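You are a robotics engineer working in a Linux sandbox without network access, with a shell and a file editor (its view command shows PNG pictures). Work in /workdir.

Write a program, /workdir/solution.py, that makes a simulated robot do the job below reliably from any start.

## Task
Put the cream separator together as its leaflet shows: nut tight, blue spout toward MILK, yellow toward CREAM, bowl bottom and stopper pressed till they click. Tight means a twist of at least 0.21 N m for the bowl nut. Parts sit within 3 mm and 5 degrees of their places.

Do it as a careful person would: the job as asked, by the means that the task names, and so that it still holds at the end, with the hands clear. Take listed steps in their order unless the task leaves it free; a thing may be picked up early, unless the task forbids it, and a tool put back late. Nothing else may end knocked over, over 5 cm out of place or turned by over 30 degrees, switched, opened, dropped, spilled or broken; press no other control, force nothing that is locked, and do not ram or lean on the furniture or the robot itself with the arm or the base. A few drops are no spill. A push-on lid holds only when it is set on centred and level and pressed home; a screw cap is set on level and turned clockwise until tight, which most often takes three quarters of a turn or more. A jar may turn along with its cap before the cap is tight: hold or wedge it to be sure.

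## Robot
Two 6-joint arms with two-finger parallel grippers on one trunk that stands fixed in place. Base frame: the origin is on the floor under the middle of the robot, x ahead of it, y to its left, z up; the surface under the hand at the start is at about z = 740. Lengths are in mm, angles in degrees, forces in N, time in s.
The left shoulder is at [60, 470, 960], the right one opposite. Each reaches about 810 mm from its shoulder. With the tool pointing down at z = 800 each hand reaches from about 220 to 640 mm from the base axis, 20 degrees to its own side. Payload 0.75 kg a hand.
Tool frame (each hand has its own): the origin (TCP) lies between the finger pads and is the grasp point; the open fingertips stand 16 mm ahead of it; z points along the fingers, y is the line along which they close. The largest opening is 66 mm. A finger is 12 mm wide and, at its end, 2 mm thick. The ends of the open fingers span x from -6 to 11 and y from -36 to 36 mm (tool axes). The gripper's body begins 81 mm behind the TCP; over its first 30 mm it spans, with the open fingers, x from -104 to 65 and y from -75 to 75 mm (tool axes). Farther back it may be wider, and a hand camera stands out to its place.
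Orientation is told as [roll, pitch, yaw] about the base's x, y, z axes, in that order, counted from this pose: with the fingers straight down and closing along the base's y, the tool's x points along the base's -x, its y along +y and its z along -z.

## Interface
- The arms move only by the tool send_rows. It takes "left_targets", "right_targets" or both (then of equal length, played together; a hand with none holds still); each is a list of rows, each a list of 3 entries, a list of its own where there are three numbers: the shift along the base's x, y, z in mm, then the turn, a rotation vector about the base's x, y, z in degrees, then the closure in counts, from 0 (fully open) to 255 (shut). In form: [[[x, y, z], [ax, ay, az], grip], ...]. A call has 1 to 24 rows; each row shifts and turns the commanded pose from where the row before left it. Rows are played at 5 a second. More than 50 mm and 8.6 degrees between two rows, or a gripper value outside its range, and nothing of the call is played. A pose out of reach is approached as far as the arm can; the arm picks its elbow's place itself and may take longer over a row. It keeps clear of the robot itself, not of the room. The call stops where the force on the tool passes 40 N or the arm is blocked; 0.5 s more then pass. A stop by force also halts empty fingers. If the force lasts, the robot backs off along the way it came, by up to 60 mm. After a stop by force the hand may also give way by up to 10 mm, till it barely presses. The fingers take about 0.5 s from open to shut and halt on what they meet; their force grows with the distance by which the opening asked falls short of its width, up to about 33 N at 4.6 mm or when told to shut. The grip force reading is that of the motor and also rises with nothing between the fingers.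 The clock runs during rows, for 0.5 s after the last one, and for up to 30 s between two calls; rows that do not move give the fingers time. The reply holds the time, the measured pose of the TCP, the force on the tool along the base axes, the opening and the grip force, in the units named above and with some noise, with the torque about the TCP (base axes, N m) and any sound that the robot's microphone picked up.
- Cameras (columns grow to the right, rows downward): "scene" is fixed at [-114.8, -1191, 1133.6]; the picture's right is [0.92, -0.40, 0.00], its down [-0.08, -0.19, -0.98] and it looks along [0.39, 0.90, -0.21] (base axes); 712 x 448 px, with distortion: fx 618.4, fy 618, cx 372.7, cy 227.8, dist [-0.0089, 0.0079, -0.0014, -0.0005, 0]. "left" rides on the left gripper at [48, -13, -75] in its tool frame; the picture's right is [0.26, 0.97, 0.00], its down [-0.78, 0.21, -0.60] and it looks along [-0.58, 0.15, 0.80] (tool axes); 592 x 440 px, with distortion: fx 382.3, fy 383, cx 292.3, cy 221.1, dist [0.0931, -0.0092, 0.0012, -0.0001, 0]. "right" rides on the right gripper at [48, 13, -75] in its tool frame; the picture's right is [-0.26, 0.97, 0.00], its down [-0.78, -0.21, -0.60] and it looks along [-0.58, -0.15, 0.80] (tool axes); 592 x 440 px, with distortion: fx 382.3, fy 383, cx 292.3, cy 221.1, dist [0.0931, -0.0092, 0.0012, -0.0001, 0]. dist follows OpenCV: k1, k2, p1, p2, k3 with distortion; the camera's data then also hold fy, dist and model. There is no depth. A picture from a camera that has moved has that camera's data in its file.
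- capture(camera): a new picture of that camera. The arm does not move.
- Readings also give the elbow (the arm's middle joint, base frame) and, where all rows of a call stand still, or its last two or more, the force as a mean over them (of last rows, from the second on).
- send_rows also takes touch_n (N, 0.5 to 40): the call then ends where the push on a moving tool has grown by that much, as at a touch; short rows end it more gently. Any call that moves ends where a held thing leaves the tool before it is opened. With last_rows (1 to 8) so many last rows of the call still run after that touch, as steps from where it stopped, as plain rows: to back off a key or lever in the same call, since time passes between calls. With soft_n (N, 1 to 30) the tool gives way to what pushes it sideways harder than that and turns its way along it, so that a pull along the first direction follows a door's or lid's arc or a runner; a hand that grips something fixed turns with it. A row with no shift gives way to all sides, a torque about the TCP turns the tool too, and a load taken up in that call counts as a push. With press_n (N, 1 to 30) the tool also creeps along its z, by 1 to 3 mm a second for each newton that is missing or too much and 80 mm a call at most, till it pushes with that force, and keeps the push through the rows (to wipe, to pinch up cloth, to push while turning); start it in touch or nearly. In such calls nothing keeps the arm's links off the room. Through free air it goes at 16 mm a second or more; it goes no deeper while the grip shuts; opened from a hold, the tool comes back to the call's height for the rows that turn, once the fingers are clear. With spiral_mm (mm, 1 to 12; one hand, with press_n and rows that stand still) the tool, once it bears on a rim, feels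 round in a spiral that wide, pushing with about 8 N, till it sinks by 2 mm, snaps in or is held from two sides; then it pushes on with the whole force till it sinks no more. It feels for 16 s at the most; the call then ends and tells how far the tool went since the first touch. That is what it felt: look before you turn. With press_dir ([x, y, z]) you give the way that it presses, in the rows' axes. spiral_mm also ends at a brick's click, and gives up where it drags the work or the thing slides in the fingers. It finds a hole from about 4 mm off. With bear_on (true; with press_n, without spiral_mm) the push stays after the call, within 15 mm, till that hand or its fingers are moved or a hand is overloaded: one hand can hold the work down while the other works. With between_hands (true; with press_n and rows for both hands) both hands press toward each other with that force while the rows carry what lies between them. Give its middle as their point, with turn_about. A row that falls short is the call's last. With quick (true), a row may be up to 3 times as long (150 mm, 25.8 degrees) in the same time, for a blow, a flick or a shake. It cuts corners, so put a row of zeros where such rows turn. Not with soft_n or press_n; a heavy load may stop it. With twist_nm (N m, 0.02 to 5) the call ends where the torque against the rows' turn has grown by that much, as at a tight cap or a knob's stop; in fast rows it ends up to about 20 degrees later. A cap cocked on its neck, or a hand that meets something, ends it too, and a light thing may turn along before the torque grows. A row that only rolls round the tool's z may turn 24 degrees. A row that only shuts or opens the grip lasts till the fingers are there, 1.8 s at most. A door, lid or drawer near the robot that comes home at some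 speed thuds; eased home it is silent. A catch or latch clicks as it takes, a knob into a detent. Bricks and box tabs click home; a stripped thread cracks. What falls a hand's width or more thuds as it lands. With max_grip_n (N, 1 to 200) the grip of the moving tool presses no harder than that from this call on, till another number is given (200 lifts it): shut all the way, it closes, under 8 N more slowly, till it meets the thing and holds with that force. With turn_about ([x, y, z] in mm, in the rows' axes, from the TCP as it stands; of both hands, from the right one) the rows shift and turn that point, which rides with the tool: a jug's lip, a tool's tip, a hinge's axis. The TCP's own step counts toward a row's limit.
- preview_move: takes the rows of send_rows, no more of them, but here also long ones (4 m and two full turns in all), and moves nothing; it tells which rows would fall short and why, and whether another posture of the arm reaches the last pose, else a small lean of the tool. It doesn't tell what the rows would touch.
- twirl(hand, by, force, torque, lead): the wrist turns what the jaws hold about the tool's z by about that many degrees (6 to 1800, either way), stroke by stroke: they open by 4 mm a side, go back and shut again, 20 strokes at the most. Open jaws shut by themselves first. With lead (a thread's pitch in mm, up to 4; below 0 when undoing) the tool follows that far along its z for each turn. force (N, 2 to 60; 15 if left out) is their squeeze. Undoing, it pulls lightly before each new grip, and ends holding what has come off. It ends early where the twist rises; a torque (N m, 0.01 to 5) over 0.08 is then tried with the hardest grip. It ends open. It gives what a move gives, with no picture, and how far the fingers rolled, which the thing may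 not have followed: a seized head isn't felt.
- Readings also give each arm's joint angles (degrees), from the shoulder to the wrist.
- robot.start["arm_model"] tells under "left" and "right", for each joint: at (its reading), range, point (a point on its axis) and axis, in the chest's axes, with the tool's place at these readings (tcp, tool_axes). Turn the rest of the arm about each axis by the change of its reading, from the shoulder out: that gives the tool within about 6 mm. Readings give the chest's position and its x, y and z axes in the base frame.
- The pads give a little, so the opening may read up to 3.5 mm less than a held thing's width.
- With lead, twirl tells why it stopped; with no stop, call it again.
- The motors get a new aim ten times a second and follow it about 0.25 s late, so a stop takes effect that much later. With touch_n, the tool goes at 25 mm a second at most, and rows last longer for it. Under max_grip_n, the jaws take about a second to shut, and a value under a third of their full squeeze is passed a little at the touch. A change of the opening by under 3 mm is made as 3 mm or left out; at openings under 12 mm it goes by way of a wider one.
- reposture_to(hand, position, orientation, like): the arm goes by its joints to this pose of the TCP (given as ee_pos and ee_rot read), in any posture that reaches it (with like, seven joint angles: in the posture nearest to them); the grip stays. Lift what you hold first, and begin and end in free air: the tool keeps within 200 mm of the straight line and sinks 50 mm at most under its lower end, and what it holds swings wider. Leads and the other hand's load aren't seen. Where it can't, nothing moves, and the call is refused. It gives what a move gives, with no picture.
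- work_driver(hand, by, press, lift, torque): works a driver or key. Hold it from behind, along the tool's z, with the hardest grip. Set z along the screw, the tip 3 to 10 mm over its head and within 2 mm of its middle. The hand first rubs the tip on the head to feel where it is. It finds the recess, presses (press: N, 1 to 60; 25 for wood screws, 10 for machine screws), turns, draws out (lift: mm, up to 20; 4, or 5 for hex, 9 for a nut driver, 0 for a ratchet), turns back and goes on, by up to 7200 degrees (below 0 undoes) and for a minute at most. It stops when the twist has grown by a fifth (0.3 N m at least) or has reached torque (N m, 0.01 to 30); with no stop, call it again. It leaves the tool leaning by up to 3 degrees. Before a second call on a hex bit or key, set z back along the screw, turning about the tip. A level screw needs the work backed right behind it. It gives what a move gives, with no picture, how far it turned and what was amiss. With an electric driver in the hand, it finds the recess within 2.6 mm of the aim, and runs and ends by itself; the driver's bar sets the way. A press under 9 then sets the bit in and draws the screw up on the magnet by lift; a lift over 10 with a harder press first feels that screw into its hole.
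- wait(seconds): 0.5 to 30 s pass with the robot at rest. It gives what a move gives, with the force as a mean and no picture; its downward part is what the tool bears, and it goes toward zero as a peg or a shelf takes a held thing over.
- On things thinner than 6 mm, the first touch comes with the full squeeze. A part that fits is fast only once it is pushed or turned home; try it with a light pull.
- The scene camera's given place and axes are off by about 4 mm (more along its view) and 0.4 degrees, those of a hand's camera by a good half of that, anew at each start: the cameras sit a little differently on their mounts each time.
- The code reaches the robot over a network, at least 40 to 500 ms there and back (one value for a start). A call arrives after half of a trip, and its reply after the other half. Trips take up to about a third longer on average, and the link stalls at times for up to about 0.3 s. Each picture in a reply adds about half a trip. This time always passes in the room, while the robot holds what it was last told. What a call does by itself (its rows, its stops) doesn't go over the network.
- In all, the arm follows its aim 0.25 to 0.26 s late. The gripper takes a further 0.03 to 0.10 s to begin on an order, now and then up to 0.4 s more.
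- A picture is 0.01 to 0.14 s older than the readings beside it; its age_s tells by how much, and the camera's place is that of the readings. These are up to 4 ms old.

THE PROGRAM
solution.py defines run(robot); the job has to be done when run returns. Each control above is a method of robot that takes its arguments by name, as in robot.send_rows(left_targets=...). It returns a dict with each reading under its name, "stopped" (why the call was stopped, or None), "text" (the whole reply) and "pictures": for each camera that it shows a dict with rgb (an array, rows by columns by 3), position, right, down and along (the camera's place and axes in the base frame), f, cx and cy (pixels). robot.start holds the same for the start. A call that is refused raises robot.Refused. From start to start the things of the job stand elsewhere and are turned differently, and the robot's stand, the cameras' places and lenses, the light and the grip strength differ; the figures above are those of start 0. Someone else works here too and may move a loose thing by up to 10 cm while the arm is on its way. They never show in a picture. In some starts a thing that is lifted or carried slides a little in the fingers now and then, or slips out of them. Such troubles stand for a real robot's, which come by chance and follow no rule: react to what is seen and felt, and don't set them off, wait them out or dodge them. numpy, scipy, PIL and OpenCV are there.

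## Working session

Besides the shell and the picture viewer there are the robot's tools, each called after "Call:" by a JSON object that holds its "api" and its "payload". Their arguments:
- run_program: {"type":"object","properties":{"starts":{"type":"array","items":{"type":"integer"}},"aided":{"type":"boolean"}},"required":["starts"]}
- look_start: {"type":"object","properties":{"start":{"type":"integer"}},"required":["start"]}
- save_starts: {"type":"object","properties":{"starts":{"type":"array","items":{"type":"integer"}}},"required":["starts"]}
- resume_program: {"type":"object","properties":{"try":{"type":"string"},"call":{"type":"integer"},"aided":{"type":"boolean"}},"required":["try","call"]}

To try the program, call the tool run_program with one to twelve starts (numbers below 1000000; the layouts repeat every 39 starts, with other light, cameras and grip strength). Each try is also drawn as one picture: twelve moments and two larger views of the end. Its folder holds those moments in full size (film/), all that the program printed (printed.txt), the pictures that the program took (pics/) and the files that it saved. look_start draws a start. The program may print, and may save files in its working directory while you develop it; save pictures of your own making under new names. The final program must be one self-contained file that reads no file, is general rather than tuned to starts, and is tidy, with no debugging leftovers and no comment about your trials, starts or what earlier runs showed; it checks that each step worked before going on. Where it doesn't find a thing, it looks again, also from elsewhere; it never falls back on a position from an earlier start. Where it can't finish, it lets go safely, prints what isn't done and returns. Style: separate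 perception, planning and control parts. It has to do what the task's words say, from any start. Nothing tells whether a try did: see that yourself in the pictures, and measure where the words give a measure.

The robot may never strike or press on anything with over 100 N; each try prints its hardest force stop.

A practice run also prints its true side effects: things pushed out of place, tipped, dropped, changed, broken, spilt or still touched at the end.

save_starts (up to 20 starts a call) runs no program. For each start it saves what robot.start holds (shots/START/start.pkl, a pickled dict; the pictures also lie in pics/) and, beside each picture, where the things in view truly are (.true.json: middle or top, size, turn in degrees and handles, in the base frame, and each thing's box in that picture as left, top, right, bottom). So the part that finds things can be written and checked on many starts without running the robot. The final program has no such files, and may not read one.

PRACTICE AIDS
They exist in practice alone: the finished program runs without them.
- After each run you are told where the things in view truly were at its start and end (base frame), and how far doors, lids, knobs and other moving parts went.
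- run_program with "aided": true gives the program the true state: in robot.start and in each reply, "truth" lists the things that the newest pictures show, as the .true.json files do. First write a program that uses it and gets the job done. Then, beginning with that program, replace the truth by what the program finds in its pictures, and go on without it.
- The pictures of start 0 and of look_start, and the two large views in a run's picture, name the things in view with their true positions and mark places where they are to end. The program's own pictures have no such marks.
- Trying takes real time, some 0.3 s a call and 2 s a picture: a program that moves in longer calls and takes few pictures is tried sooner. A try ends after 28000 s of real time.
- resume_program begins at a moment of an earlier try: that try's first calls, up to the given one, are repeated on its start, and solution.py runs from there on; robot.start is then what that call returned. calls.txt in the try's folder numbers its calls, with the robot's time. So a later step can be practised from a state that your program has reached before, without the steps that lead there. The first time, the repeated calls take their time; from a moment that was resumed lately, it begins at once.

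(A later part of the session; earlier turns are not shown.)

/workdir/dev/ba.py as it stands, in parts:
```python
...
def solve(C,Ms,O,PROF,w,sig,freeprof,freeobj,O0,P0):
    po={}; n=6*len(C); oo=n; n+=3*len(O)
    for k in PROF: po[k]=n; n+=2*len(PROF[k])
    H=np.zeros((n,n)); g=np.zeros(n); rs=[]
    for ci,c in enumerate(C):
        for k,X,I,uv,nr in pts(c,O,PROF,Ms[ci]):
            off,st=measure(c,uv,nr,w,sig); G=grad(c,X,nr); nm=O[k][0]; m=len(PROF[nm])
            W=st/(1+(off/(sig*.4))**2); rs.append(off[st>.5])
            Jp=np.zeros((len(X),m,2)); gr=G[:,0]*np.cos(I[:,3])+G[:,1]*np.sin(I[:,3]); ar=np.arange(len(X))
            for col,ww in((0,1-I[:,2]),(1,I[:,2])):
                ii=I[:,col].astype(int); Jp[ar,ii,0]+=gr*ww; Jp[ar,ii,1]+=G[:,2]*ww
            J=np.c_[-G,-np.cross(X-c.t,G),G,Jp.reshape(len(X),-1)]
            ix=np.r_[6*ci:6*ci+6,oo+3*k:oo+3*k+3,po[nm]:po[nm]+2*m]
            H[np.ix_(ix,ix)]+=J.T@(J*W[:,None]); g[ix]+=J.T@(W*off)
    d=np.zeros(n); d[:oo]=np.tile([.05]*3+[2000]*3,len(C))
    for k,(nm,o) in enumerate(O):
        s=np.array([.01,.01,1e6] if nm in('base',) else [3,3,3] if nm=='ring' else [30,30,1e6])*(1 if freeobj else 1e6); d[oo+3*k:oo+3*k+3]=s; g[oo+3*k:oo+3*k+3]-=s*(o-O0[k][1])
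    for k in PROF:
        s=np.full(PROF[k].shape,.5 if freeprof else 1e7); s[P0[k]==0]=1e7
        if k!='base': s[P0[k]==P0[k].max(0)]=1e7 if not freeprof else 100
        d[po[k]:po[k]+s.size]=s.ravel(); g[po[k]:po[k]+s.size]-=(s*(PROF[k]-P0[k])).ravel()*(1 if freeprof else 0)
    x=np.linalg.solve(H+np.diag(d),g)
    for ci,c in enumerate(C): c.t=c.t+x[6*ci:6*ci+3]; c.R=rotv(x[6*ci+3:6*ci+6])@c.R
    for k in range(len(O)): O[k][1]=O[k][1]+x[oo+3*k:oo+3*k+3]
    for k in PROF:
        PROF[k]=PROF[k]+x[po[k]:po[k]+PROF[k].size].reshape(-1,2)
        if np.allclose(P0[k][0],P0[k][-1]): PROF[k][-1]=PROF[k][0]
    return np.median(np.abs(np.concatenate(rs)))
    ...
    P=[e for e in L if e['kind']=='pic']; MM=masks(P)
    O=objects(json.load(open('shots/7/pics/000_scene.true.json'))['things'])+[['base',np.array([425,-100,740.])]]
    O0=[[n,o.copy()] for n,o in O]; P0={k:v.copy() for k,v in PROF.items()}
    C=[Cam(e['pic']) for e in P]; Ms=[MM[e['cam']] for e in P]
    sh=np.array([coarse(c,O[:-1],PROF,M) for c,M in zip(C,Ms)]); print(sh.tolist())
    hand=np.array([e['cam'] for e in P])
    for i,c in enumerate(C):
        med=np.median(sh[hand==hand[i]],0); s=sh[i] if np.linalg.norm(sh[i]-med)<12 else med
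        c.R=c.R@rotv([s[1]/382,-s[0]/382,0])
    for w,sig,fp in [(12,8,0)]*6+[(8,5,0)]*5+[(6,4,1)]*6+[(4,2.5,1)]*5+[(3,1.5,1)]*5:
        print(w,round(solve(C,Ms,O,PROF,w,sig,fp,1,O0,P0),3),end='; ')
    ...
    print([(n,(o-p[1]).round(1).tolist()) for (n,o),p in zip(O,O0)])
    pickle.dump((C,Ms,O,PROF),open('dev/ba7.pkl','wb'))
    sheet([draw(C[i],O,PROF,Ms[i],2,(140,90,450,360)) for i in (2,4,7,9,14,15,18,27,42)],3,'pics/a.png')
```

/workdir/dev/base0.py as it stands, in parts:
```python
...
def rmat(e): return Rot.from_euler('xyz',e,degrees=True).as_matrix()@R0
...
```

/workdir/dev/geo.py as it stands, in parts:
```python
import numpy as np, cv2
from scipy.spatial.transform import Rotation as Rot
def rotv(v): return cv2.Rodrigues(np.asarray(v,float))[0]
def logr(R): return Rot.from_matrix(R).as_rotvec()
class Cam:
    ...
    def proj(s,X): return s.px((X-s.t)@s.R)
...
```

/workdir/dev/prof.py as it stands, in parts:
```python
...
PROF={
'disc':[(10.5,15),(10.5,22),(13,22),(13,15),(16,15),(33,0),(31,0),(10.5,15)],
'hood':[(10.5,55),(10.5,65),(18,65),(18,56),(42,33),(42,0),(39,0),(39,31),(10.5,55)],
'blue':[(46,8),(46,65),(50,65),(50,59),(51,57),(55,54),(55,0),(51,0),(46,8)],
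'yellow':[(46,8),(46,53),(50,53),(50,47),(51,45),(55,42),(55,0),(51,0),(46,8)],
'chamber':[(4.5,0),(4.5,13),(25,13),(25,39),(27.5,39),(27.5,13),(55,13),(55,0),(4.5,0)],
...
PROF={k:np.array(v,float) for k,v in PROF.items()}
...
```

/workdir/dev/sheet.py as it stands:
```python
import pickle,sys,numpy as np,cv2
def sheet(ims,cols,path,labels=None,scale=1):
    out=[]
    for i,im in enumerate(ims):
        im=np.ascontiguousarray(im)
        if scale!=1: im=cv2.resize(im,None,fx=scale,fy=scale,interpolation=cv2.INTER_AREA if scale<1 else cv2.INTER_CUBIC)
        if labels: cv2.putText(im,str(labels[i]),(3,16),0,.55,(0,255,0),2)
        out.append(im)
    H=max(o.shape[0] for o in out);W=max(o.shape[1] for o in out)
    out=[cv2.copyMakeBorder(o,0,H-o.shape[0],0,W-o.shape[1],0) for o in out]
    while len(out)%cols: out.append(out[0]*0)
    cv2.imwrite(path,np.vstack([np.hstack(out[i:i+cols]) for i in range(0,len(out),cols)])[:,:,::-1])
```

View /workdir/pics/a.png

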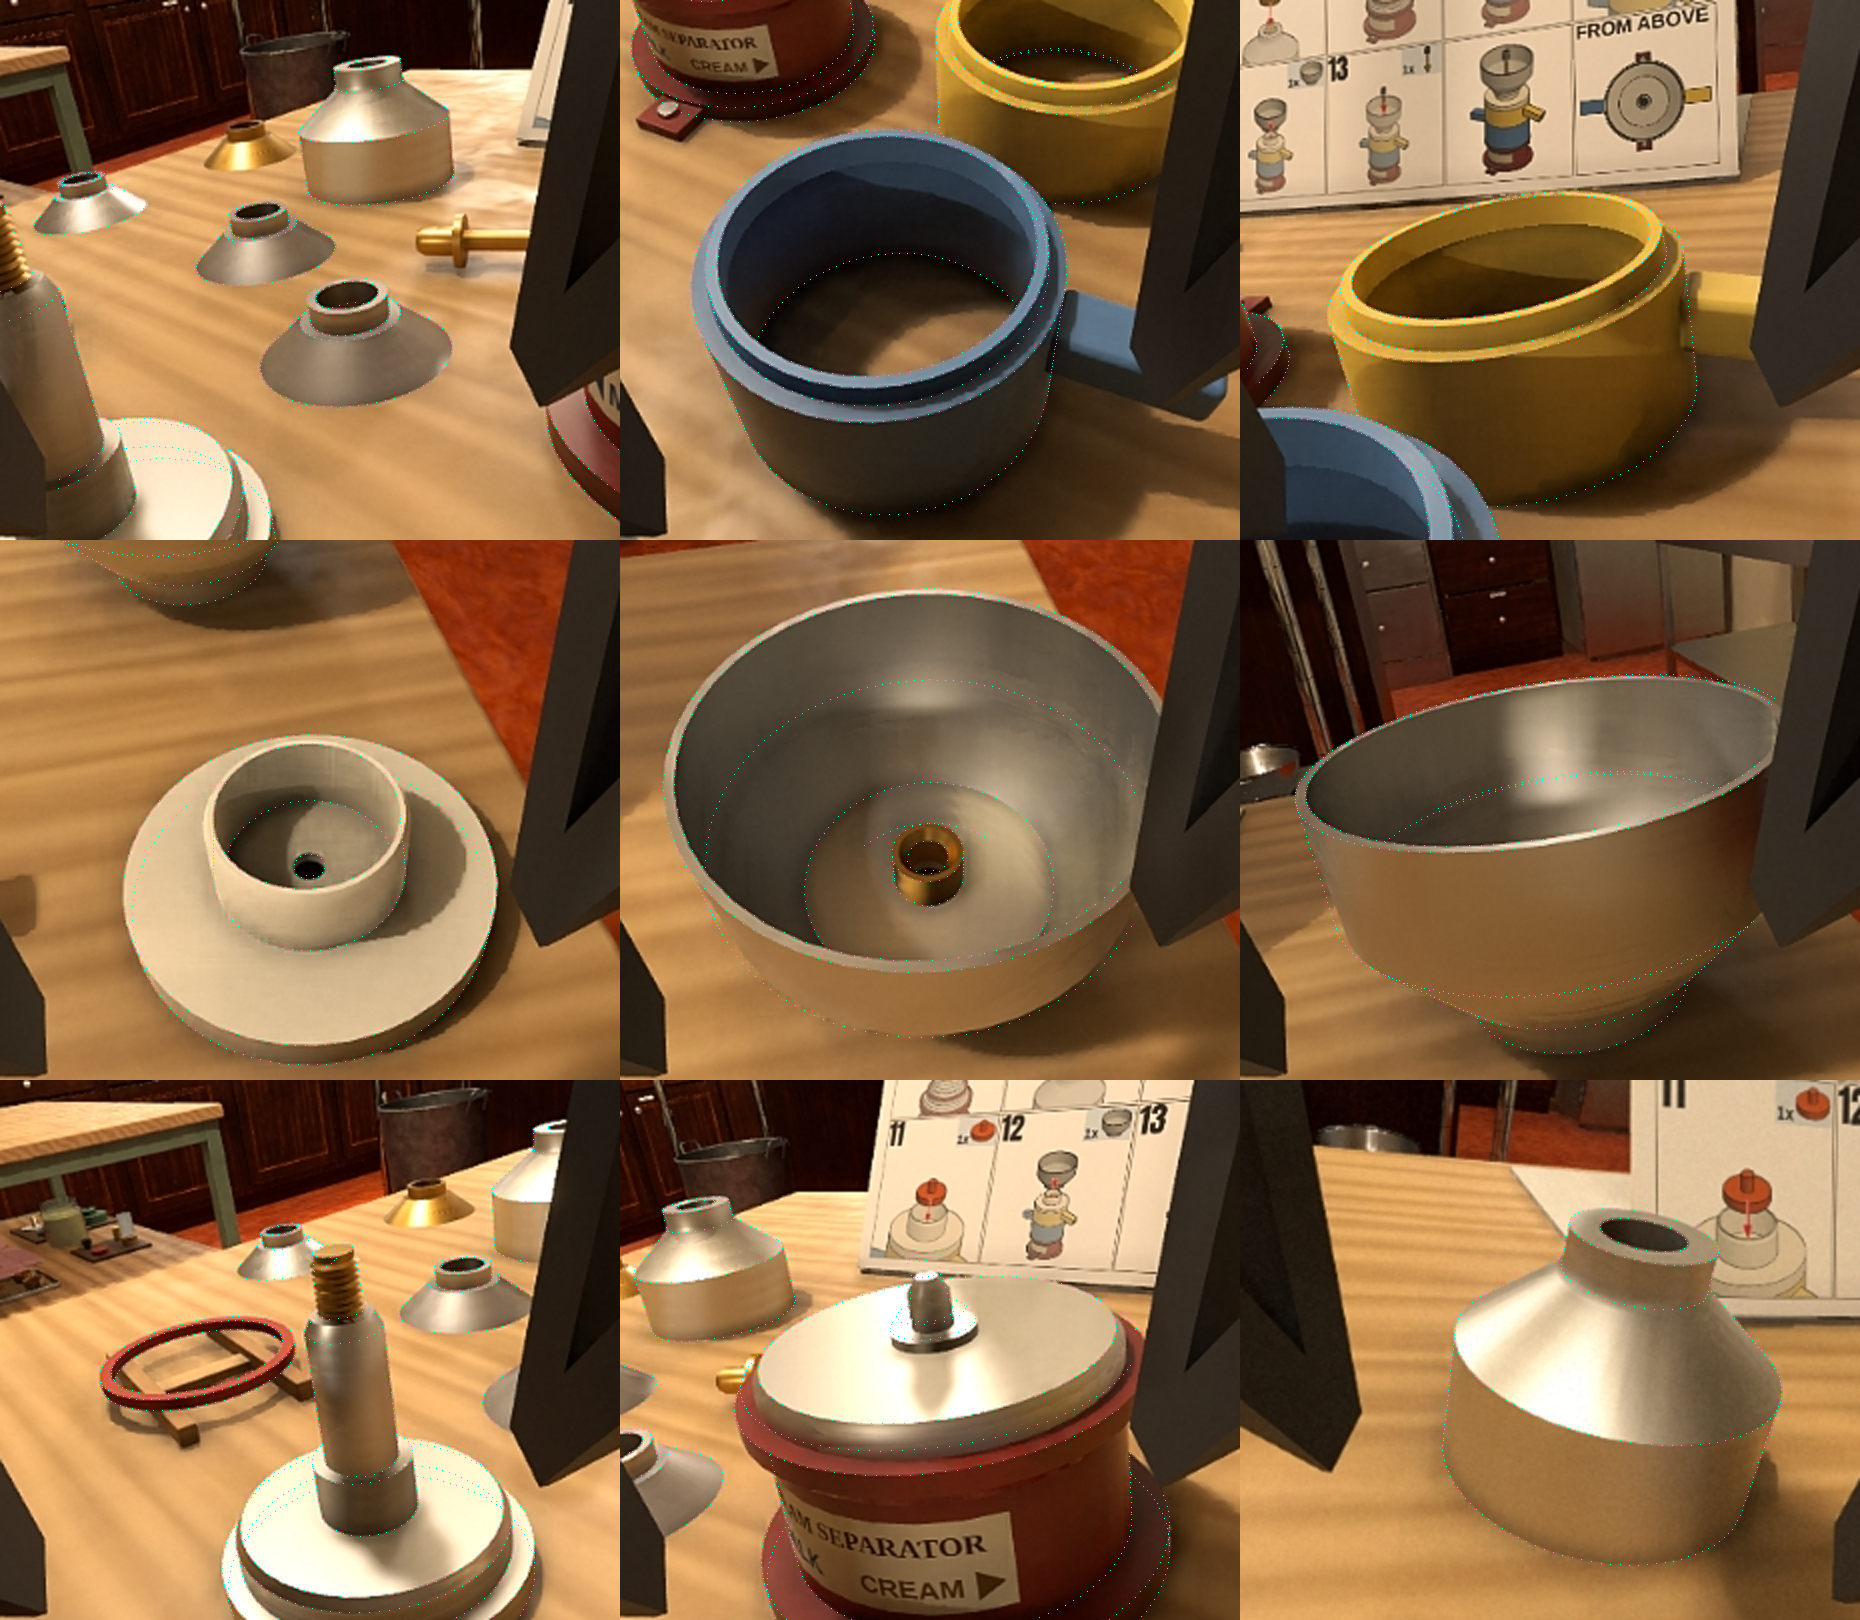

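```bash
cd /workdir; cat > dev/rz.py <<'EOF'
import sys; sys.path.insert(0,'dev')
from sheet import *; from geo import *; from prof import *
C,Ms,O,PR=pickle.load(open('dev/ba7.pkl','rb'))
G=[]
for c in C:
    G.append((cv2.Sobel(c.img,-1,1,0)/8,cv2.Sobel(c.img,-1,0,1)/8))
ims=[]
for name in ('base','bottom','can','blue','chamber','hood'):
    o=[p for n,p in O if n==name][0]; pr=PR[name]
    r=np.arange(0,68,.25); z=np.arange(96,-2,-.25); R,Z=np.meshgrid(r,z); S=np.zeros(R.shape); N=S+1e-9
    for c,M,(gx,gy) in zip(C,Ms,G):
        Y=(o+[0,0,30]-c.t)@c.R
        if Y[2]<60 or Y[2]>330 or abs(Y[0]/Y[2])>.5 or abs(Y[1]/Y[2])>.5: continue
        for a in np.arange(40)*np.pi/20:
            X=o+np.stack([R*np.cos(a),R*np.sin(a),Z],-1); uv=c.proj(X); d=c.proj(X+[-.1*np.sin(a),.1*np.cos(a),0])-uv; d/=np.linalg.norm(d,axis=2)[...,None]
            m=uv.astype(np.float32); x=cv2.remap(gx,m,None,1); y=cv2.remap(gy,m,None,1); ok=cv2.remap(1-M,m,None,0)
            e=np.linalg.norm(-x*d[...,1:]+y*d[...,:1],axis=2)-2*np.linalg.norm(x*d[...,:1]+y*d[...,1:],axis=2); e=np.maximum(e,0); S+=ok*e/(e+6); N+=ok
    im=cv2.applyColorMap(np.clip(S/N*700,0,255).astype(np.uint8),cv2.COLORMAP_INFERNO)[:,:,::-1]; im=cv2.resize(im,None,fx=2,fy=2)
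    for v in range(0,100,10):
        cv2.line(im,(0,(96-v)*8),(543,(96-v)*8),(70,90,70),1); cv2.line(im,(v*8,0),(v*8,783),(70,90,70),1); cv2.putText(im,str(v),(0,(96-v)*8),0,.4,(255,255,255),1)
    for a,b in pr: cv2.circle(im,(int(a*8),int((96-b)*8)),3,(0,255,255),1)
    ims.append(im)
sheet(ims,3,'pics/a.png')
EOF
python3 dev/rz.py
cat > dev/err.py <<'EOF'
import sys; sys.path.insert(0,'dev')
from sheet import *; from geo import *; from base0 import *
np.set_printoptions(precision=1,suppress=True,linewidth=200)
C,Ms,O,PR=pickle.load(open('dev/ba7.pkl','rb'))
L=pickle.load(open('runs/005_start7/log.pkl','rb'))['log']; P=[e for e in L if e['kind']=='pic']
for i,(c,e) in enumerate(zip(C,P)):
    h=e['cam']; c0=Cam(e['pic']); p=np.array(e['state'][h+'_ee_pos']); R=rmat(e['state'][h+'_ee_rot'])
    dR=c.R@c0.R.T; pt=c.t+dR@(p-c0.t)
    print(i,h[0],np.array(e['state'][h+'_joint angles'])[[0,1,3,4,5,6]],'rot tool',R.T@logr(dR)/D,'tcp tool',R.T@(pt-p),'base',pt-p,'trk',p-e['cmd'][h][0])
EOF
python3 dev/err.py
```

```text
0 r [58.1 48.5 49.3  1.1 92.3  1.9] rot tool [-0.  -2.7 -0.7] tcp tool [-3.   3.5 -5. ] base [-0.8  5.1  4.5] trk [ 0.5 -1.9  3.5]
1 r [57.8 41.9 69.2  0.7 68.9  1.4] rot tool [-0.  -2.7 -0.8] tcp tool [-3.4  3.7 -5.7] base [-1.2  4.9  5.7] trk [-0.9 -2.3  2.3]
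2 r [ 60.   19.  120.   -5.   13.    8.1] rot tool [-0.6 -2.7 -0.8] tcp tool [-4.8  5.6 -7.2] base [-4.1  3.7  8.6] trk [-0.9 -1.1  4.6]
3 r [ 43.8   5.8 115.8   2.1  82.6   2.9] rot tool [ 0.  -2.5 -0.7] tcp tool [-2.9  1.4 -3.5] base [2.3 3.7 2. ] trk [-1.   0.7  6.1]
4 r [ 46.  -18.8 143.7   0.9  54.6   4.9] rot tool [-0.2 -2.6 -0.8] tcp tool [-2.5  2.1 -5.3] base [0.6 3.2 5.3] trk [-0.5  0.2  8.2]
5 r [29.2 26.4 87.2  1.6 91.5  2.1] rot tool [ 0.1 -2.5 -0.7] tcp tool [-1.8 -0.4 -2.5] base [2.6 0.9 1.5] trk [-5.7 -2.6  0.5]
6 r [ 30.3   3.7 121.4   0.8  54.7   3.2] rot tool [-0.1 -2.5 -0.8] tcp tool [-1.7  0.2 -5.3] base [1.4 0.8 5.3] trk [-2.2 -0.5  5.5]
7 r [ 31.8  -3.7 153.1 -31.6   2.9  36.7] rot tool [-1.6 -2.1 -0.7] tcp tool [-1.7  4.3 -8.5] base [-4.2  2.6  8.3] trk [-1.  -1.4  7.3]
8 r [  2.7  16.5 103.4   2.2  84.9   1.9] rot tool [ 0.2 -2.5 -0.6] tcp tool [-1.7 -3.9 -2.2] base [ 2.5 -3.9  1.2] trk [-2.8 -1.6  5.6]
9 r [  3.5  -1.9 133.6   1.4  48.2   2.3] rot tool [ 0.1 -2.5 -0.9] tcp tool [-1.1 -3.5 -5.2] base [ 1.1 -3.6  5.1] trk [-2.5 -1.   7.4]
10 r [ 26.1  50.1  45.7   1.8 104.2   2.1] rot tool [-0.8 -2.  -0.7] tcp tool [-0.6 -1.9 -5.4] base [ 3.  -0.8  4.9] trk [-1.8 -2.2  4.9]
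11 r [25.6 34.1 84.2  1.4 61.8  0.7] rot tool [ 0.1 -2.5 -0.7] tcp tool [-1.2 -0.4 -5.1] base [1.4 0.  5.1] trk [-1.1 -1.7  5.7]
12 r [ 28.2  12.3 130.7  -2.6   9.    5.8] rot tool [-1.6 -3.3 -1.4] tcp tool [-3.4 -1.2 -4.2] base [ 1.5 -0.7  5.3] trk [-1.6 -1.1  7. ]
13 r [  3.1  48.9  43.7   1.9 107.7   2.2] rot tool [ 0.4 -2.4 -1.1] tcp tool [ 0.5 -3.9 -2.7] base [ 0.5 -4.   2.6] trk [-2.8 -0.6  1.2]
14 r [ 3.3 25.9 87.9  1.2 66.8  1.6] rot tool [ 0.  -2.4 -2.2] tcp tool [ 0.1 -5.7 -5.8] base [ 0.  -5.8  5.7] trk [-3.4 -1.   1.5]
15 r [  4.   14.5 124.   -0.4  13.4   2.8] rot tool [ 0.5 -2.4  0.7] tcp tool [-2.5  0.9 -7.2] base [-1.2  0.8  7.5] trk [-2.4 -0.1  5.9]
16 r [ 67.2  43.7  51.9   1.6 104.9   2.4] rot tool [-0.  -2.7 -0.7] tcp tool [-3.7  4.  -5. ] base [-1.4  6.5  3.5] trk [-1.2 -3.3  2.1]
17 r [67.  24.7 90.4  1.3 64.9  1.1] rot tool [-0.1 -2.7 -0.8] tcp tool [-4.3  4.  -6. ] base [-1.7  5.5  6.1] trk [-1.  -3.1  6.4]
18 r [ 67.7  15.1 123.1  -0.7  14.1   2.9] rot tool [-0.5 -2.7 -0.8] tcp tool [-5.8  5.5 -7. ] base [-4.1  3.9  9. ] trk [-2.  -2.1  7.7]
19 r [43.2 49.2 52.3  1.  73.7  1.2] rot tool [ 2.2 -4.   0.4] tcp tool [ 1.9  8.6 -4.9] base [-7.4  4.8  4.9] trk [-0.5 -3.7  4.4]
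20 r [43.  49.6 57.2  1.  63.4  0.7] rot tool [ 1.2 -4.5 -0.9] tcp tool [ 1.   3.8 -3.1] base [-3.6  1.8  2.9] trk [-1.6 -2.5  4.1]
21 r [ 44.4  28.  102.8  -0.3  21.3   2.6] rot tool [-1.2 -3.3  0.1] tcp tool [-2.1  3.5 -2.8] base [-1.9  2.9  3.5] trk [-0.4 -3.3  5.5]
22 r [64.  28.8 84.6  2.  91.6  2.4] rot tool [ 0.  -2.7 -0.7] tcp tool [-4.4  3.7 -4.3] base [-0.4  6.9  2. ] trk [-2.6 -1.   8.6]
23 r [ 63.7  13.5 116.3   1.3  50.3   1.6] rot tool [-0.1 -2.7 -0.8] tcp tool [-4.6  4.2 -5.7] base [-1.4  5.9  5.8] trk [0. 0. 0.]
24 r [ 69.4 -12.9 154.2 -19.9  11.2  26.3] rot tool [-1.3 -2.5 -0.7] tcp tool [-4.8  7.6 -7.3] base [-6.3  4.3  8.7] trk [0. 0. 0.]
25 r [ 47.5  43.3  54.1   1.  103.4   1.9] rot tool [ 0.  -2.6 -0.7] tcp tool [-2.3  2.1 -3.1] base [0.8 3.8 2.1] trk [-3.8 -1.7 -9. ]
26 r [47.8 23.1 92.4  0.3 65.7  2.1] rot tool [-0.  -2.6 -0.8] tcp tool [-2.5  2.2 -5.5] base [0.2 3.4 5.5] trk [-2.4 -1.3 -9.1]
27 r [ 48.5  11.6 128.2  -6.5  12.6   9.3] rot tool [-0.6 -2.6 -0.8] tcp tool [-3.6  4.3 -7.5] base [-3.2  2.8  8.3] trk [-2.4 -3.1 -3.5]
28 l [54.2 24.8 91.5  1.8 88.3  2.1] rot tool [2.7 0.7 0.1] tcp tool [ 9.5 21.4 -1.1] base [11.6 19.8  4.7] trk [ 0.5 -0.6  6.7]
29 l [ 54.3   8.1 123.8   1.2  47.7   1.6] rot tool [ 1.1  2.  -3.8] tcp tool [ 3.8  8.  -3. ] base [3.9 8.  2.8] trk [ 0.2 -0.2  8.6]
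30 l [ 59.7 -17.6 158.7 -15.9  11.   22.4] rot tool [-0.4  1.8 -4.4] tcp tool [ 4.  11.1 -0.1] base [ 6.6  9.6 -1.9] trk [0. 0. 0.]
31 l [ 45.3  50.5  47.4   1.4 107.4   2.9] rot tool [ 1.3  2.1 -2.4] tcp tool [ 5.1  8.9 -5. ] base [4.2 8.2 6.7] trk [-3.6 -1.9 -2.9]
32 l [45.1 28.6 94.6  0.3 57.2  2.5] rot tool [ 1.1  2.1 -3.6] tcp tool [ 3.7  8.2 -3.1] base [2.8 8.5 3.1] trk [-2.6 -0.2 -2.2]
33 l [ 47.9  10.4 137.  -26.    5.2  30.5] rot tool [-0.9  1.8 -4.3] tcp tool [ 3.7 12.5  1. ] base [ 6.5 11.  -2.6] trk [ 0.8 -0.5 -2.2]
34 l [30.5 29.8 85.1  1.5 90.2  2.6] rot tool [ 1.1  1.4 -2.8] tcp tool [ 3.9  6.6 -2.5] base [0.9 7.  3.8] trk [-1.7 -1.2 -2.6]
35 l [ 30.7  14.6 118.4   0.1  47.3   3.1] rot tool [ 0.8  2.2 -3.8] tcp tool [ 2.3  7.  -2.3] base [1.2 7.3 2.3] trk [-2.6 -0.1 -1.9]
36 l [ 35.8  -4.5 155.7 -70.8   3.6  78.4] rot tool [-5.6  2.6 -3.3] tcp tool [-3.1 -5.3  7.2] base [ 3.  -7.5 -4.9] trk [0. 0. 0.]
37 l [ 35.5  -4.6 155.4 -48.8   4.2  55.2] rot tool [-2.1  1.2 -4.3] tcp tool [ 0.8 14.9  1.4] base [ 6.9 13.1 -1.6] trk [0. 0. 0.]
38 l [24.  32.2 86.7  0.1 60.9  2.5] rot tool [ 1.1  2.3 -3.5] tcp tool [ 2.1  7.1 -2.4] base [0.6 7.4 2.4] trk [ 3.6 -3.2  4.4]
39 l [ 26.5  12.5 131.8 -15.3   8.   20.2] rot tool [-0.6  2.  -4.3] tcp tool [ 2.7 10.3  2.1] base [ 2.4 10.1 -3.2] trk [ 3.7 -1.2  3.7]
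40 l [36.2 47.4 48.2  0.5 95.   3. ] rot tool [ 1.3  2.2 -2.8] tcp tool [ 4.   8.3 -3.8] base [1.8 8.7 4.5] trk [ 2.4 -2.9  0.1]
41 l [36.  38.7 69.8  0.2 71.6  2.6] rot tool [ 1.1  2.2 -3.3] tcp tool [ 2.8  8.2 -2.8] base [2.1 8.4 2.8] trk [ 2.  -3.5  2.4]
42 l [ 36.2  25.  110.1  -2.7  16.7   5.1] rot tool [ 0.1  2.1 -4.2] tcp tool [3.3 9.7 0.7] base [ 3.2  9.5 -2.2] trk [ 3.7 -1.7  1.8]
43 l [50.  51.1 45.6  0.1 88.1  2.6] rot tool [ 1.4  2.2 -2.9] tcp tool [ 5.   9.4 -3.9] base [3.7 9.8 4.3] trk [ 4.7 -1.9  0.9]
44 l [49.1 54.2 49.   0.1 76.6  1.7] rot tool [-2.   1.2 -3.2] tcp tool [5.4 4.6 1.3] base [-0.3  7.1 -1.4] trk [ 4.3 -0.5 -0. ]
45 l [ 51.3  23.9 111.7  -5.3  16.3   8.7] rot tool [ 0.1  2.  -4.3] tcp tool [ 3.7 11.2 -0.4] base [ 5.9 10.1 -1.4] trk [ 2.7 -0.2  3.9]
```

View /workdir/pics/a.png

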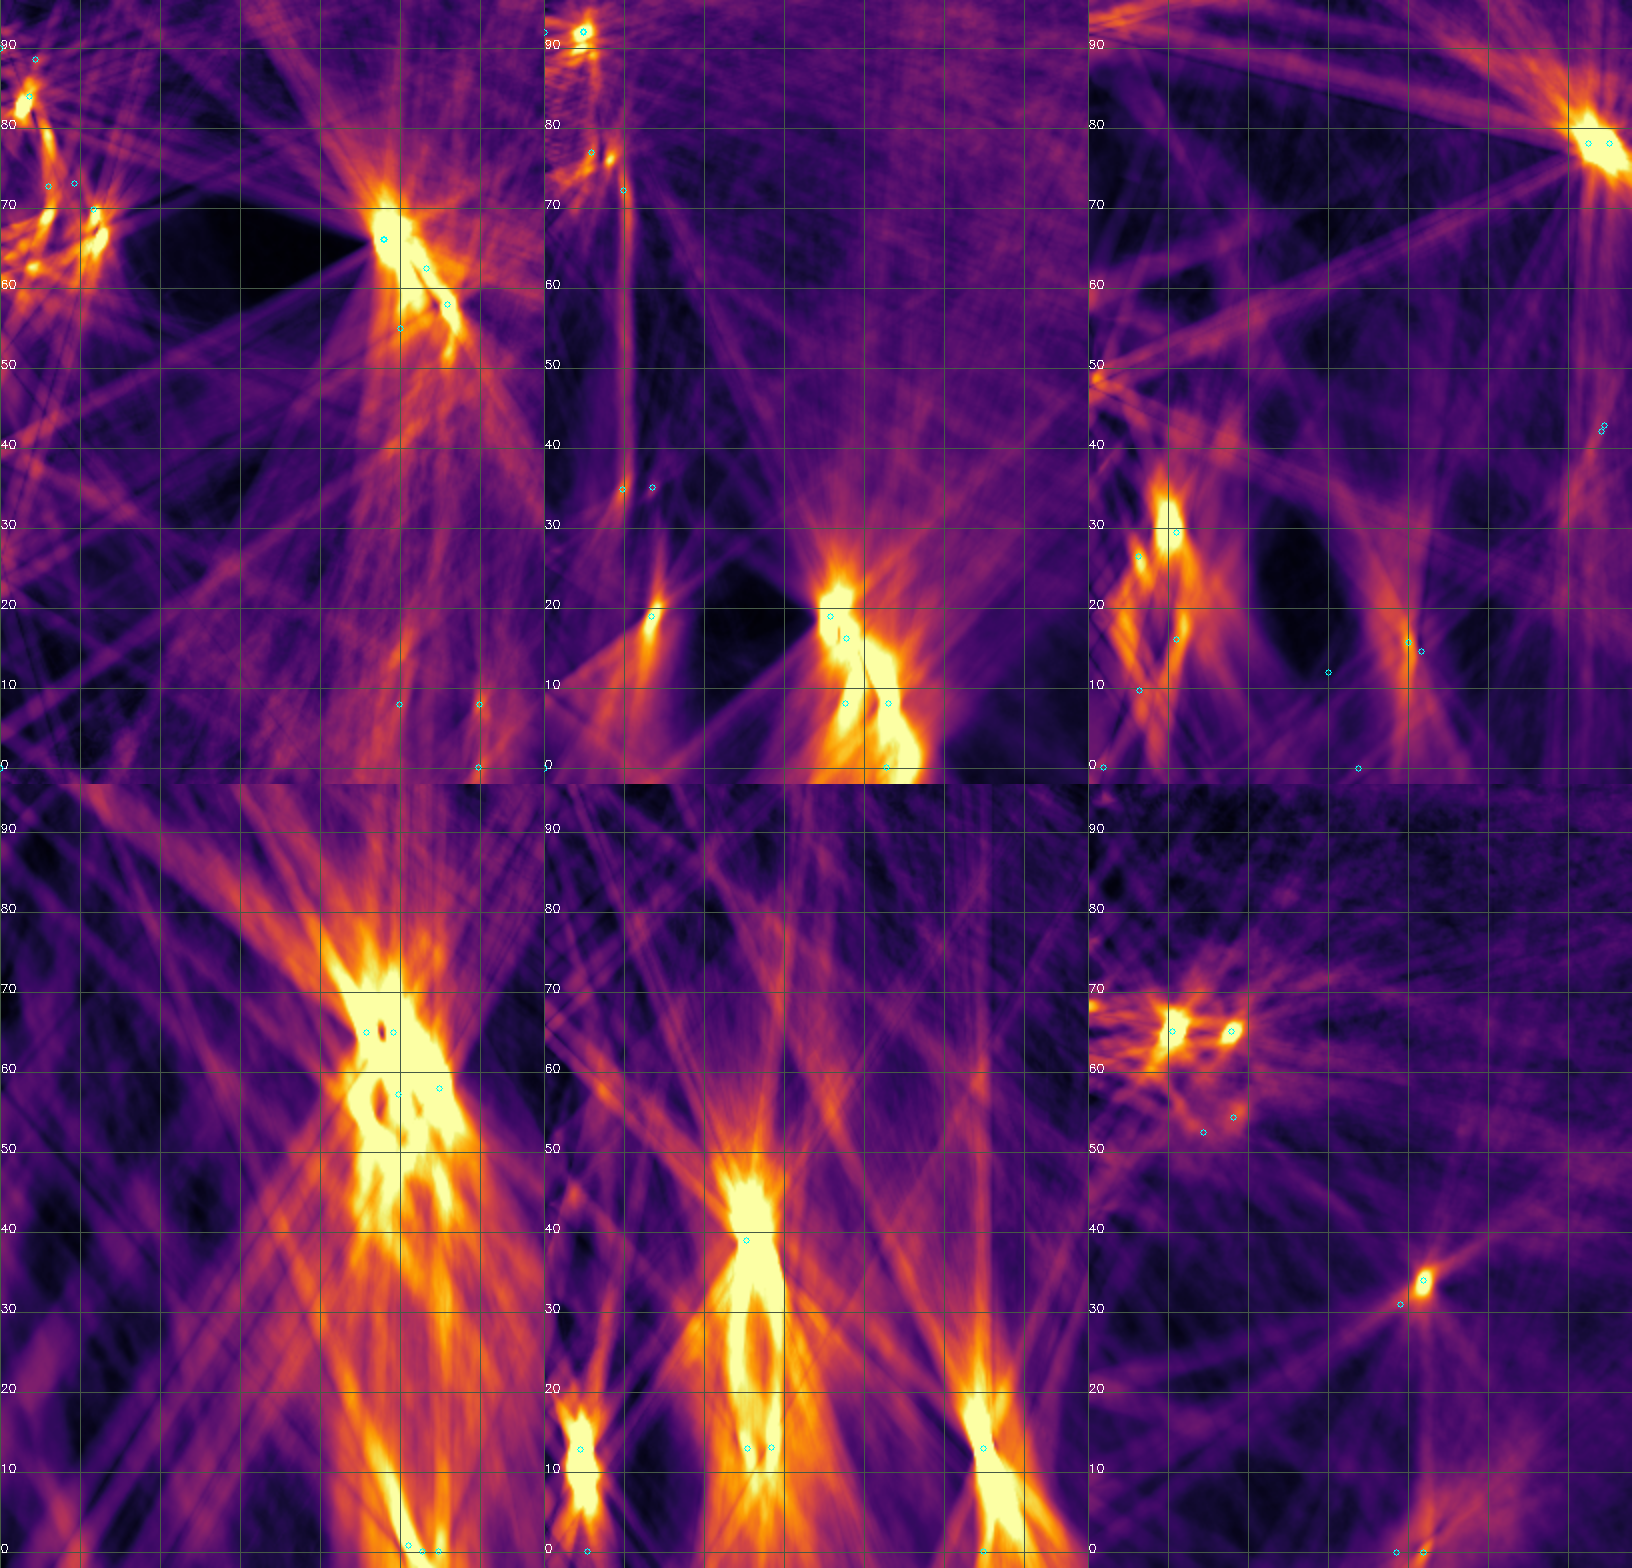

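```bash
cd /workdir; python3 - <<'EOF'
import re
s=open('dev/prof.py').read()
new='''PROF={
'disc':[(10.4,14.1),(10.4,22),(13.5,22),(13.5,14),(17,14),(33,0),(31,0),(10.4,14.1)],
'hood':[(10.5,54),(10.5,65),(18,65),(18,54.5),(42,34),(42,0),(39,0),(39,31),(10.5,54)],
'blue':[(51,56),(45.8,56),(45.8,65),(49.2,65),(49.9,58),(55,58),(55,0),(51,0),(51,56)],
'yellow':[(51,44),(45.8,44),(45.8,53),(49.2,53),(49.9,46),(55,46),(55,0),(51,0),(51,44)],
'chamber':[(4.6,0),(4.6,12.9),(25.4,12.9),(25.4,39),(27.5,39),(28.5,13),(55,13),(55,0),(4.6,0)],
'float':[(0,24),(6,24),(6,9.7),(22,9.7),(22,0),(0,0)],
'can':[(6.3,10),(6.3,26.5),(9,30),(11,30),(11,16),(40,16),(62.5,42),(62.5,78),(65,78),(65,42.5),(41.7,14.6),(34,11),(34,0),(6.3,0),(6.3,10)],
'bottom':[(0,92),(5,92),(6,89),(6,76),(8,76),(9.9,72),(9.9,35),(13.5,35),(13.5,19),(35.8,19),(37.8,16),(37.8,8),(43,8),(43,0),(0,0)],
'nut':[(6.2,0),(6.2,14),(16,14),(16,0),(6.2,0)],
'ring':[(38.3,0),(38.3,5),(43.5,5),(43.5,0),(38.3,0)],
'holder':[(6.6,0),(6.6,22),(24,22),(24,0),(6.6,0)],
'base':[(0,83),(3,83),(5.5,79),(5.5,69),(12,69),(12,66),(48,66),(50,62),(50,58),(56,58),(56,52),(49.9,52),(49.9,8),(60,8),(60,0),(0,0)],
'stopper':[(0,88),(8,88),(9,87),(9,70),(4,70),(4,18),(11,18),(11,15),(5.5,15),(5.5,4),(3.5,0),(0,0)],
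}
'''
s=new+s[s.index('PROF={k'):]
open('dev/prof.py','w').write('import numpy as np\n'+s)
s=open('dev/ba.py').read()
s=s.replace("    x=np.linalg.solve(H+np.diag(d),g)","""    for k in PROF:
        for a in range(len(P0[k])):
            for b in range(a):
                for ax in(0,1):
                    if P0[k][a,ax]==P0[k][b,ax]:
                        i,j=po[k]+2*a+ax,po[k]+2*b+ax; H[i,i]+=1e13;H[j,j]+=1e13;H[i,j]-=1e13;H[j,i]-=1e13
    x=np.linalg.solve(H+np.diag(d),g)""")
s=s.replace("        if np.allclose(P0[k][0],P0[k][-1]): PROF[k][-1]=PROF[k][0]","""        for ax in(0,1):
            for v in set(P0[k][:,ax]): PROF[k][P0[k][:,ax]==v,ax]=PROF[k][P0[k][:,ax]==v,ax].mean()""")
s=s.replace("[425,-100,740.]","[420,-100,740.]")
s=s.replace("    sh=np.array([coarse","    C=pickle.load(open('dev/ba7.pkl','rb'))[0]\n    if 0: sh=np.array([coarse").replace("for i,c in enumerate(C):\n        med","for i,c in enumerate([]):\n        med")
s=s.replace("[(12,8,0)]*6+[(8,5,0)]*5+[(6,4,1)]*6+[(4,2.5,1)]*5+[(3,1.5,1)]*5","[(8,5,0)]*4+[(4,2.5,1)]*5+[(3,1.5,1)]*8")
s=s.replace("(2,4,7,9,14,15,18,27,42)","(7,9,14,15,21,27)")
open('dev/ba.py','w').write(s)
EOF
python3 dev/ba.py
cat > dev/kin.py <<'EOF'
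import numpy as np
from geo import rotv,logr
class Chain:
    def __init__(s,m,chest):
        ix=[0,1,3,4,5,6]; s.q0=np.radians(m['at'])[ix]; s.p=np.array(m['point'])[ix]+chest; a=np.array(m['axis'])[ix]; s.a=a/np.linalg.norm(a,axis=1)[:,None]
        s.t=np.array(m['tcp'])+chest; u,_,v=np.linalg.svd(np.array(m['tool_axes']).T); s.R=u@v
    def fk(s,q,full=False):
        R=np.eye(3); t=np.zeros(3); P=[];A=[]
        for p,a,d in zip(s.p,s.a,q-s.q0):
            P.append(R@p+t); A.append(R@a); E=rotv(a*d); t=t+R@(p-E@p); R=R@E
        return (R@s.t+t,R@s.R,np.array(P),np.array(A)) if full else (R@s.t+t,R@s.R)
    def ik(s,p,R,q):
        for _ in range(20):
            t,Q,P,A=s.fk(q,True); J=np.vstack([np.cross(A,t-P).T,A.T*200]); e=np.r_[p-t,200*logr(R@Q.T)]
            q=q+np.linalg.solve(J.T@J+1e-2*np.eye(6),J.T@e)
        return q
EOF
cat > dev/err2.py <<'EOF'
import sys; sys.path.insert(0,'dev')
from sheet import *; from geo import *; from base0 import *; from kin import *
from scipy.optimize import least_squares
np.set_printoptions(precision=2,suppress=True,linewidth=200)
C,Ms,O,PR=pickle.load(open('dev/ba7.pkl','rb'))
LL=pickle.load(open('runs/005_start7/log.pkl','rb')); L=LL['log']; P=[e for e in L if e['kind']=='pic']
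for h in('right','left'):
    K=Chain(LL['start']['arm_model'][h],np.array(LL['start']['chest position']))
    dat=[]
    for i,(c,e) in enumerate(zip(C,P)):
        if e['cam']!=h: continue
        c0=Cam(e['pic']); p=np.array(e['state'][h+'_ee_pos']); R=rmat(e['state'][h+'_ee_rot']); q=np.radians(e['state'][h+'_joint angles'])[[0,1,3,4,5,6]]
        pf,Rf=K.fk(q); 
        dat.append((i,q,c0,c,p,R,pf-p,R.T@(c0.t-p),R.T@c0.R))
    print(h,'fk-read',np.array([d[6] for d in dat]).mean(0),np.array([d[6] for d in dat]).std(0),'cam in tool',np.array([d[7] for d in dat]).mean(0),np.array([d[7] for d in dat]).std(0)); print(np.array([d[8] for d in dat]).mean(0).T.round(4).tolist())
    def res(x,prior=True):
        out=[]
        for i,q,c0,c,p,R,*_ in dat:
            t,Q,Pp,A=K.fk(q,True)
            def tau(j,X): return A[j]@np.cross(X-Pp[j],[0,0,-1])/300
            w=Pp[4]; hand=w+.5*(t-w); fore=(Pp[2]+w)/2; up=(Pp[1]+Pp[2])/2
            dq=x[:6]*D; dq[1]+=x[6]*D*(tau(1,up)*.8+tau(1,fore)*.7+tau(1,hand)*1.)/2; dq[2]+=x[7]*D*(tau(2,fore)*.7+tau(2,hand)); dq[3]+=x[8]*D*tau(3,hand)*3; dq[4]+=x[9]*D*tau(4,hand)*3
            t2,Q2=K.fk(q+dq); dR=Q2@Q.T
            ct=t2+dR@(c0.t-t+R@x[10:13]); cR=dR@rotv(R@x[13:16]*D)@c0.R
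            out.append(np.r_[R.T@(c.t-ct),R.T@logr(c.R@cR.T)/D])
        out=np.array(out)
        return np.r_[(out*[1,1,1,3,3,3]).ravel()/.4,x[10:13]/PS,x[13:16]/(PS/8),x[:10]/5] if prior else out
    for PS in(1.5,20):
        x=least_squares(res,np.zeros(16),loss='cauchy').x; r=res(x,False); print(PS,x,'\n med',np.median(np.abs(r),0))
    for d,a in zip(dat,r): print(d[0],a,end=' ')
    print()
EOF
python3 dev/err2.py
```

```text
8 0.434; 8 0.254; 8 0.248; 8 0.25; 4 0.227; 4 0.177; 4 0.171; 4 0.169; 4 0.169; 3 0.164; 3 0.158; 3 0.156; 3 0.154; 3 0.154; 3 0.154; 3 0.153; 3 0.154; disc [[10.4, 13.9], [10.4, 22.0], [13.5, 22.0], [13.5, 14.0], [17.0, 14.0], [32.9, -0.0], [30.8, -0.0], [10.4, 13.9]]
hood [[10.6, 57.0], [10.6, 65.0], [18.0, 65.0], [18.0, 54.3], [41.9, 33.9], [41.9, -0.0], [38.6, -0.0], [38.6, 31.0], [10.6, 57.0]]
blue [[51.5, 54.0], [45.8, 54.0], [45.8, 65.0], [49.1, 65.0], [50.1, 57.9], [54.9, 57.9], [54.9, 0.0], [51.5, 0.0], [51.5, 54.0]]
yellow [[51.4, 42.0], [45.8, 42.0], [45.8, 52.9], [49.2, 52.9], [50.1, 45.9], [54.9, 45.9], [54.9, 0.0], [51.4, 0.0], [51.4, 42.0]]
chamber [[4.7, -0.0], [4.7, 12.9], [25.4, 12.9], [25.4, 39.0], [27.1, 39.0], [28.5, 12.9], [55.0, 12.9], [55.0, -0.0], [4.7, -0.0]]
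float [[0.0, 24.0], [5.9, 24.0], [5.9, 9.7], [22.0, 9.7], [22.0, 0.0], [0.0, 0.0]]
can [[6.4, 10.7], [6.4, 26.5], [8.9, 29.8], [11.0, 29.8], [11.0, 15.8], [39.9, 15.8], [62.4, 41.0], [62.4, 78.0], [64.9, 78.0], [64.9, 42.9], [42.6, 15.4], [34.1, 11.0], [34.1, -0.0], [6.4, -0.0], [6.4, 10.7]]
bottom [[0.0, 92.0], [4.9, 92.0], [5.8, 89.0], [5.8, 76.2], [8.0, 76.2], [9.9, 72.0], [9.9, 35.0], [13.5, 35.0], [13.5, 19.0], [35.8, 19.0], [37.7, 16.0], [37.7, 8.0], [43.0, 8.0], [43.0, 0.0], [0.0, 0.0]]
nut [[6.1, 0.0], [6.1, 13.9], [15.8, 13.9], [15.8, 0.0], [6.1, 0.0]]
ring [[38.3, 0.0], [38.3, 4.8], [43.4, 4.8], [43.4, 0.0], [38.3, 0.0]]
holder [[6.6, 0.0], [6.6, 22.0], [24.0, 22.0], [24.0, 0.0], [6.6, 0.0]]
base [[0.0, 83.0], [3.0, 83.0], [5.7, 78.8], [5.7, 68.9], [11.9, 68.9], [11.9, 66.0], [48.0, 66.0], [50.1, 61.7], [50.1, 57.9], [55.9, 57.9], [55.9, 51.9], [49.9, 51.9], [49.9, 8.0], [59.9, 8.0], [59.9, 0.0], [0.0, 0.0]]
stopper [[0.0, 88.0], [8.0, 88.0], [9.0, 87.0], [9.0, 70.0], [4.0, 70.0], [4.0, 18.0], [11.0, 18.0], [11.0, 15.0], [5.5, 15.0], [5.5, 4.0], [3.5, 0.0], [0.0, 0.0]]
[('ring', [0.3, -0.5, 0.1]), ('disc', [0.1, -0.1, -0.0]), ('disc', [-0.2, 0.3, -0.0]), ('disc', [0.2, 0.4, 0.0]), ('disc', [-0.3, -0.1, -0.0]), ('hood', [0.3, -0.3, 0.0]), ('blue', [-0.4, -0.3, 0.0]), ('yellow', [0.0, -0.5, -0.0]), ('chamber', [-0.0, 0.0, -0.0]), ('float', [0.2, 0.2, 0.0]), ('can', [0.0, 0.1, -0.0]), ('bottom', [-0.2, 0.1, 0.0]), ('nut', [0.0, 0.0, -0.0]), ('holder', [0.1, 0.1, 0.0]), ('base', [0.1, -0.1, 0.0])]
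right fk-read [-0.   -0.06  0.08] [0.21 0.2  0.28] cam in tool [ 47.9   13.67 -74.74] [0.37 0.19 0.2 ]
[[-0.2564, 0.9666, 0.0008], [-0.7764, -0.2054, -0.5958], [-0.5757, -0.1533, 0.8031]]
1.5 [ 0.38 -0.84  1.13 -0.04 -2.68 -0.39  0.31 -0.42  0.72 -0.12  3.63  0.19 -4.91 -0.04 -0.11  0.  ] 
 med [1.33 1.66 0.31 0.09 0.14 0.04]
20 [ 0.39 -0.78  1.08 -0.07 -2.34 -0.52  0.29 -0.37  1.37 -0.15  2.87  0.39 -4.77 -0.09 -0.48  0.15] 
 med [1.31 1.7  0.32 0.08 0.13 0.03]
0 [ 0.59 -0.23  0.12  0.   -0.13  0.04] 1 [-0.16 -0.03 -0.14  0.02 -0.14  0.01] 2 [-2.23  1.25  0.04 -0.02 -0.04 -0.04] 3 [-1.3  -0.84  0.2  -0.1   0.11 -0.03] 4 [-0.83  0.12 -0.81 -0.03  0.23 -0.01] 5 [ 0.43 -3.04  1.97  0.01  0.01  0.03] 6 [ 0.01 -2.24  0.03  0.1   0.17  0.01] 7 [-1.75 -2.26 -1.56  0.07  0.23  0.09] 8 [ 0.17 -6.08  1.86  0.12  0.07  0.02] 9 [ 0.33 -5.5  -0.25  0.18  0.25 -0.03] 10 [ 2.23 -6.09  0.03 -0.67  0.35 -0.01] 11 [ 1.47 -3.95  0.78  0.   -0.06  0.07] 12 [-0.03 -7.89  4.86 -1.37 -0.94 -0.9 ] 13 [ 3.61 -7.46  2.7   0.26  0.02 -0.33] 14 [  2.4  -10.47   0.2    0.19   0.22  -1.61] 15 [-0.21 -0.5  -0.81  0.97  0.32  1.28] 16 [-0.27  0.37 -0.12 -0.1  -0.18  0.02] 17 [-1.61  0.75 -0.37 -0.02 -0.12 -0.01] 18 [-3.2   1.91  0.06 -0.07 -0.05 -0.02] 19 [ 6.73  8.56  2.04  2.22 -1.34  1.26] 20 [ 7.1   1.17  4.98  1.33 -2.03 -0.13] 21 [ 1.   -1.91  2.63 -0.9  -0.33  0.62] 22 [-1.87  0.61  0.24 -0.08 -0.17 -0.05] 23 [-2.68  1.43 -0.19 -0.04 -0.05 -0.01] 24 [-3.73  2.2  -0.67 -0.01  0.11  0.02] 25 [ 0.88 -1.5   1.72 -0.07 -0.09  0.04] 26 [ 0.04 -1.04  0.1   0.03 -0.    0.02] 27 [-1.32  0.05 -0.27 -0.    0.06 -0.03] 
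left fk-read [ 0.01  0.02 -0.06] [0.25 0.2  0.34] cam in tool [ 47.62 -12.84 -75.59] [0.23 0.15 0.11]
[[0.2553, 0.9669, 0.0016], [-0.7759, 0.2059, -0.5963], [-0.5769, 0.151, 0.8027]]
1.5 [-0.68  1.39 -1.5   1.25  2.47  2.26 -0.58  0.42  7.85 -0.25 -0.64  5.98 -3.16  0.17 -0.02 -0.01] 
 med [0.81 0.7  0.61 0.11 0.07 0.04]
20 [-0.53  1.4  -1.47  1.3   1.87  1.95 -0.59  0.43  5.43 -0.28  0.28  7.36 -3.76  0.08  0.54 -0.45] 
 med [0.77 0.81 0.68 0.08 0.08 0.03]
28 [ 9.02 18.82  5.75  1.28 -1.89  3.02] 29 [ 1.92  0.93 -0.5   0.14 -0.28 -0.03] 30 [ 2.03  1.03  1.23  0.14 -0.54 -0.06] 31 [-0.03  0.69 -0.83  0.02 -0.02  0.11] 32 [ 0.61  0.4  -0.53  0.04 -0.04  0.01] 33 [ 1.64 -0.29  0.96  0.04 -0.12 -0.01] 34 [-0.09 -0.88 -1.09 -0.1  -0.05 -0.01] 35 [ 0.01 -0.75  0.1  -0.11 -0.08 -0.05] 36 [ -2.89 -24.96   6.36  -3.66   1.91   1.18] 37 [ 1.05 -0.03  2.36 -0.58 -0.4   0.04] 38 [-1.35 -0.94  0.24 -0.03  0.12  0.07] 39 [ 0.08 -1.72  1.9  -0.09 -0.01  0.01] 40 [-0.93 -0.11 -0.08 -0.06  0.06  0.01] 41 [-1.35 -0.12  0.16 -0.06  0.12  0.  ] 42 [-0.25 -1.09  1.02  0.05  0.08 -0.04] 43 [ 0.05  0.87 -0.31 -0.    0.06  0.  ] 44 [-0.38  0.13  0.05 -0.    0.08  0.  ] 45 [ 0.29  0.29 -0.11  0.13  0.01 -0.06] 
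```

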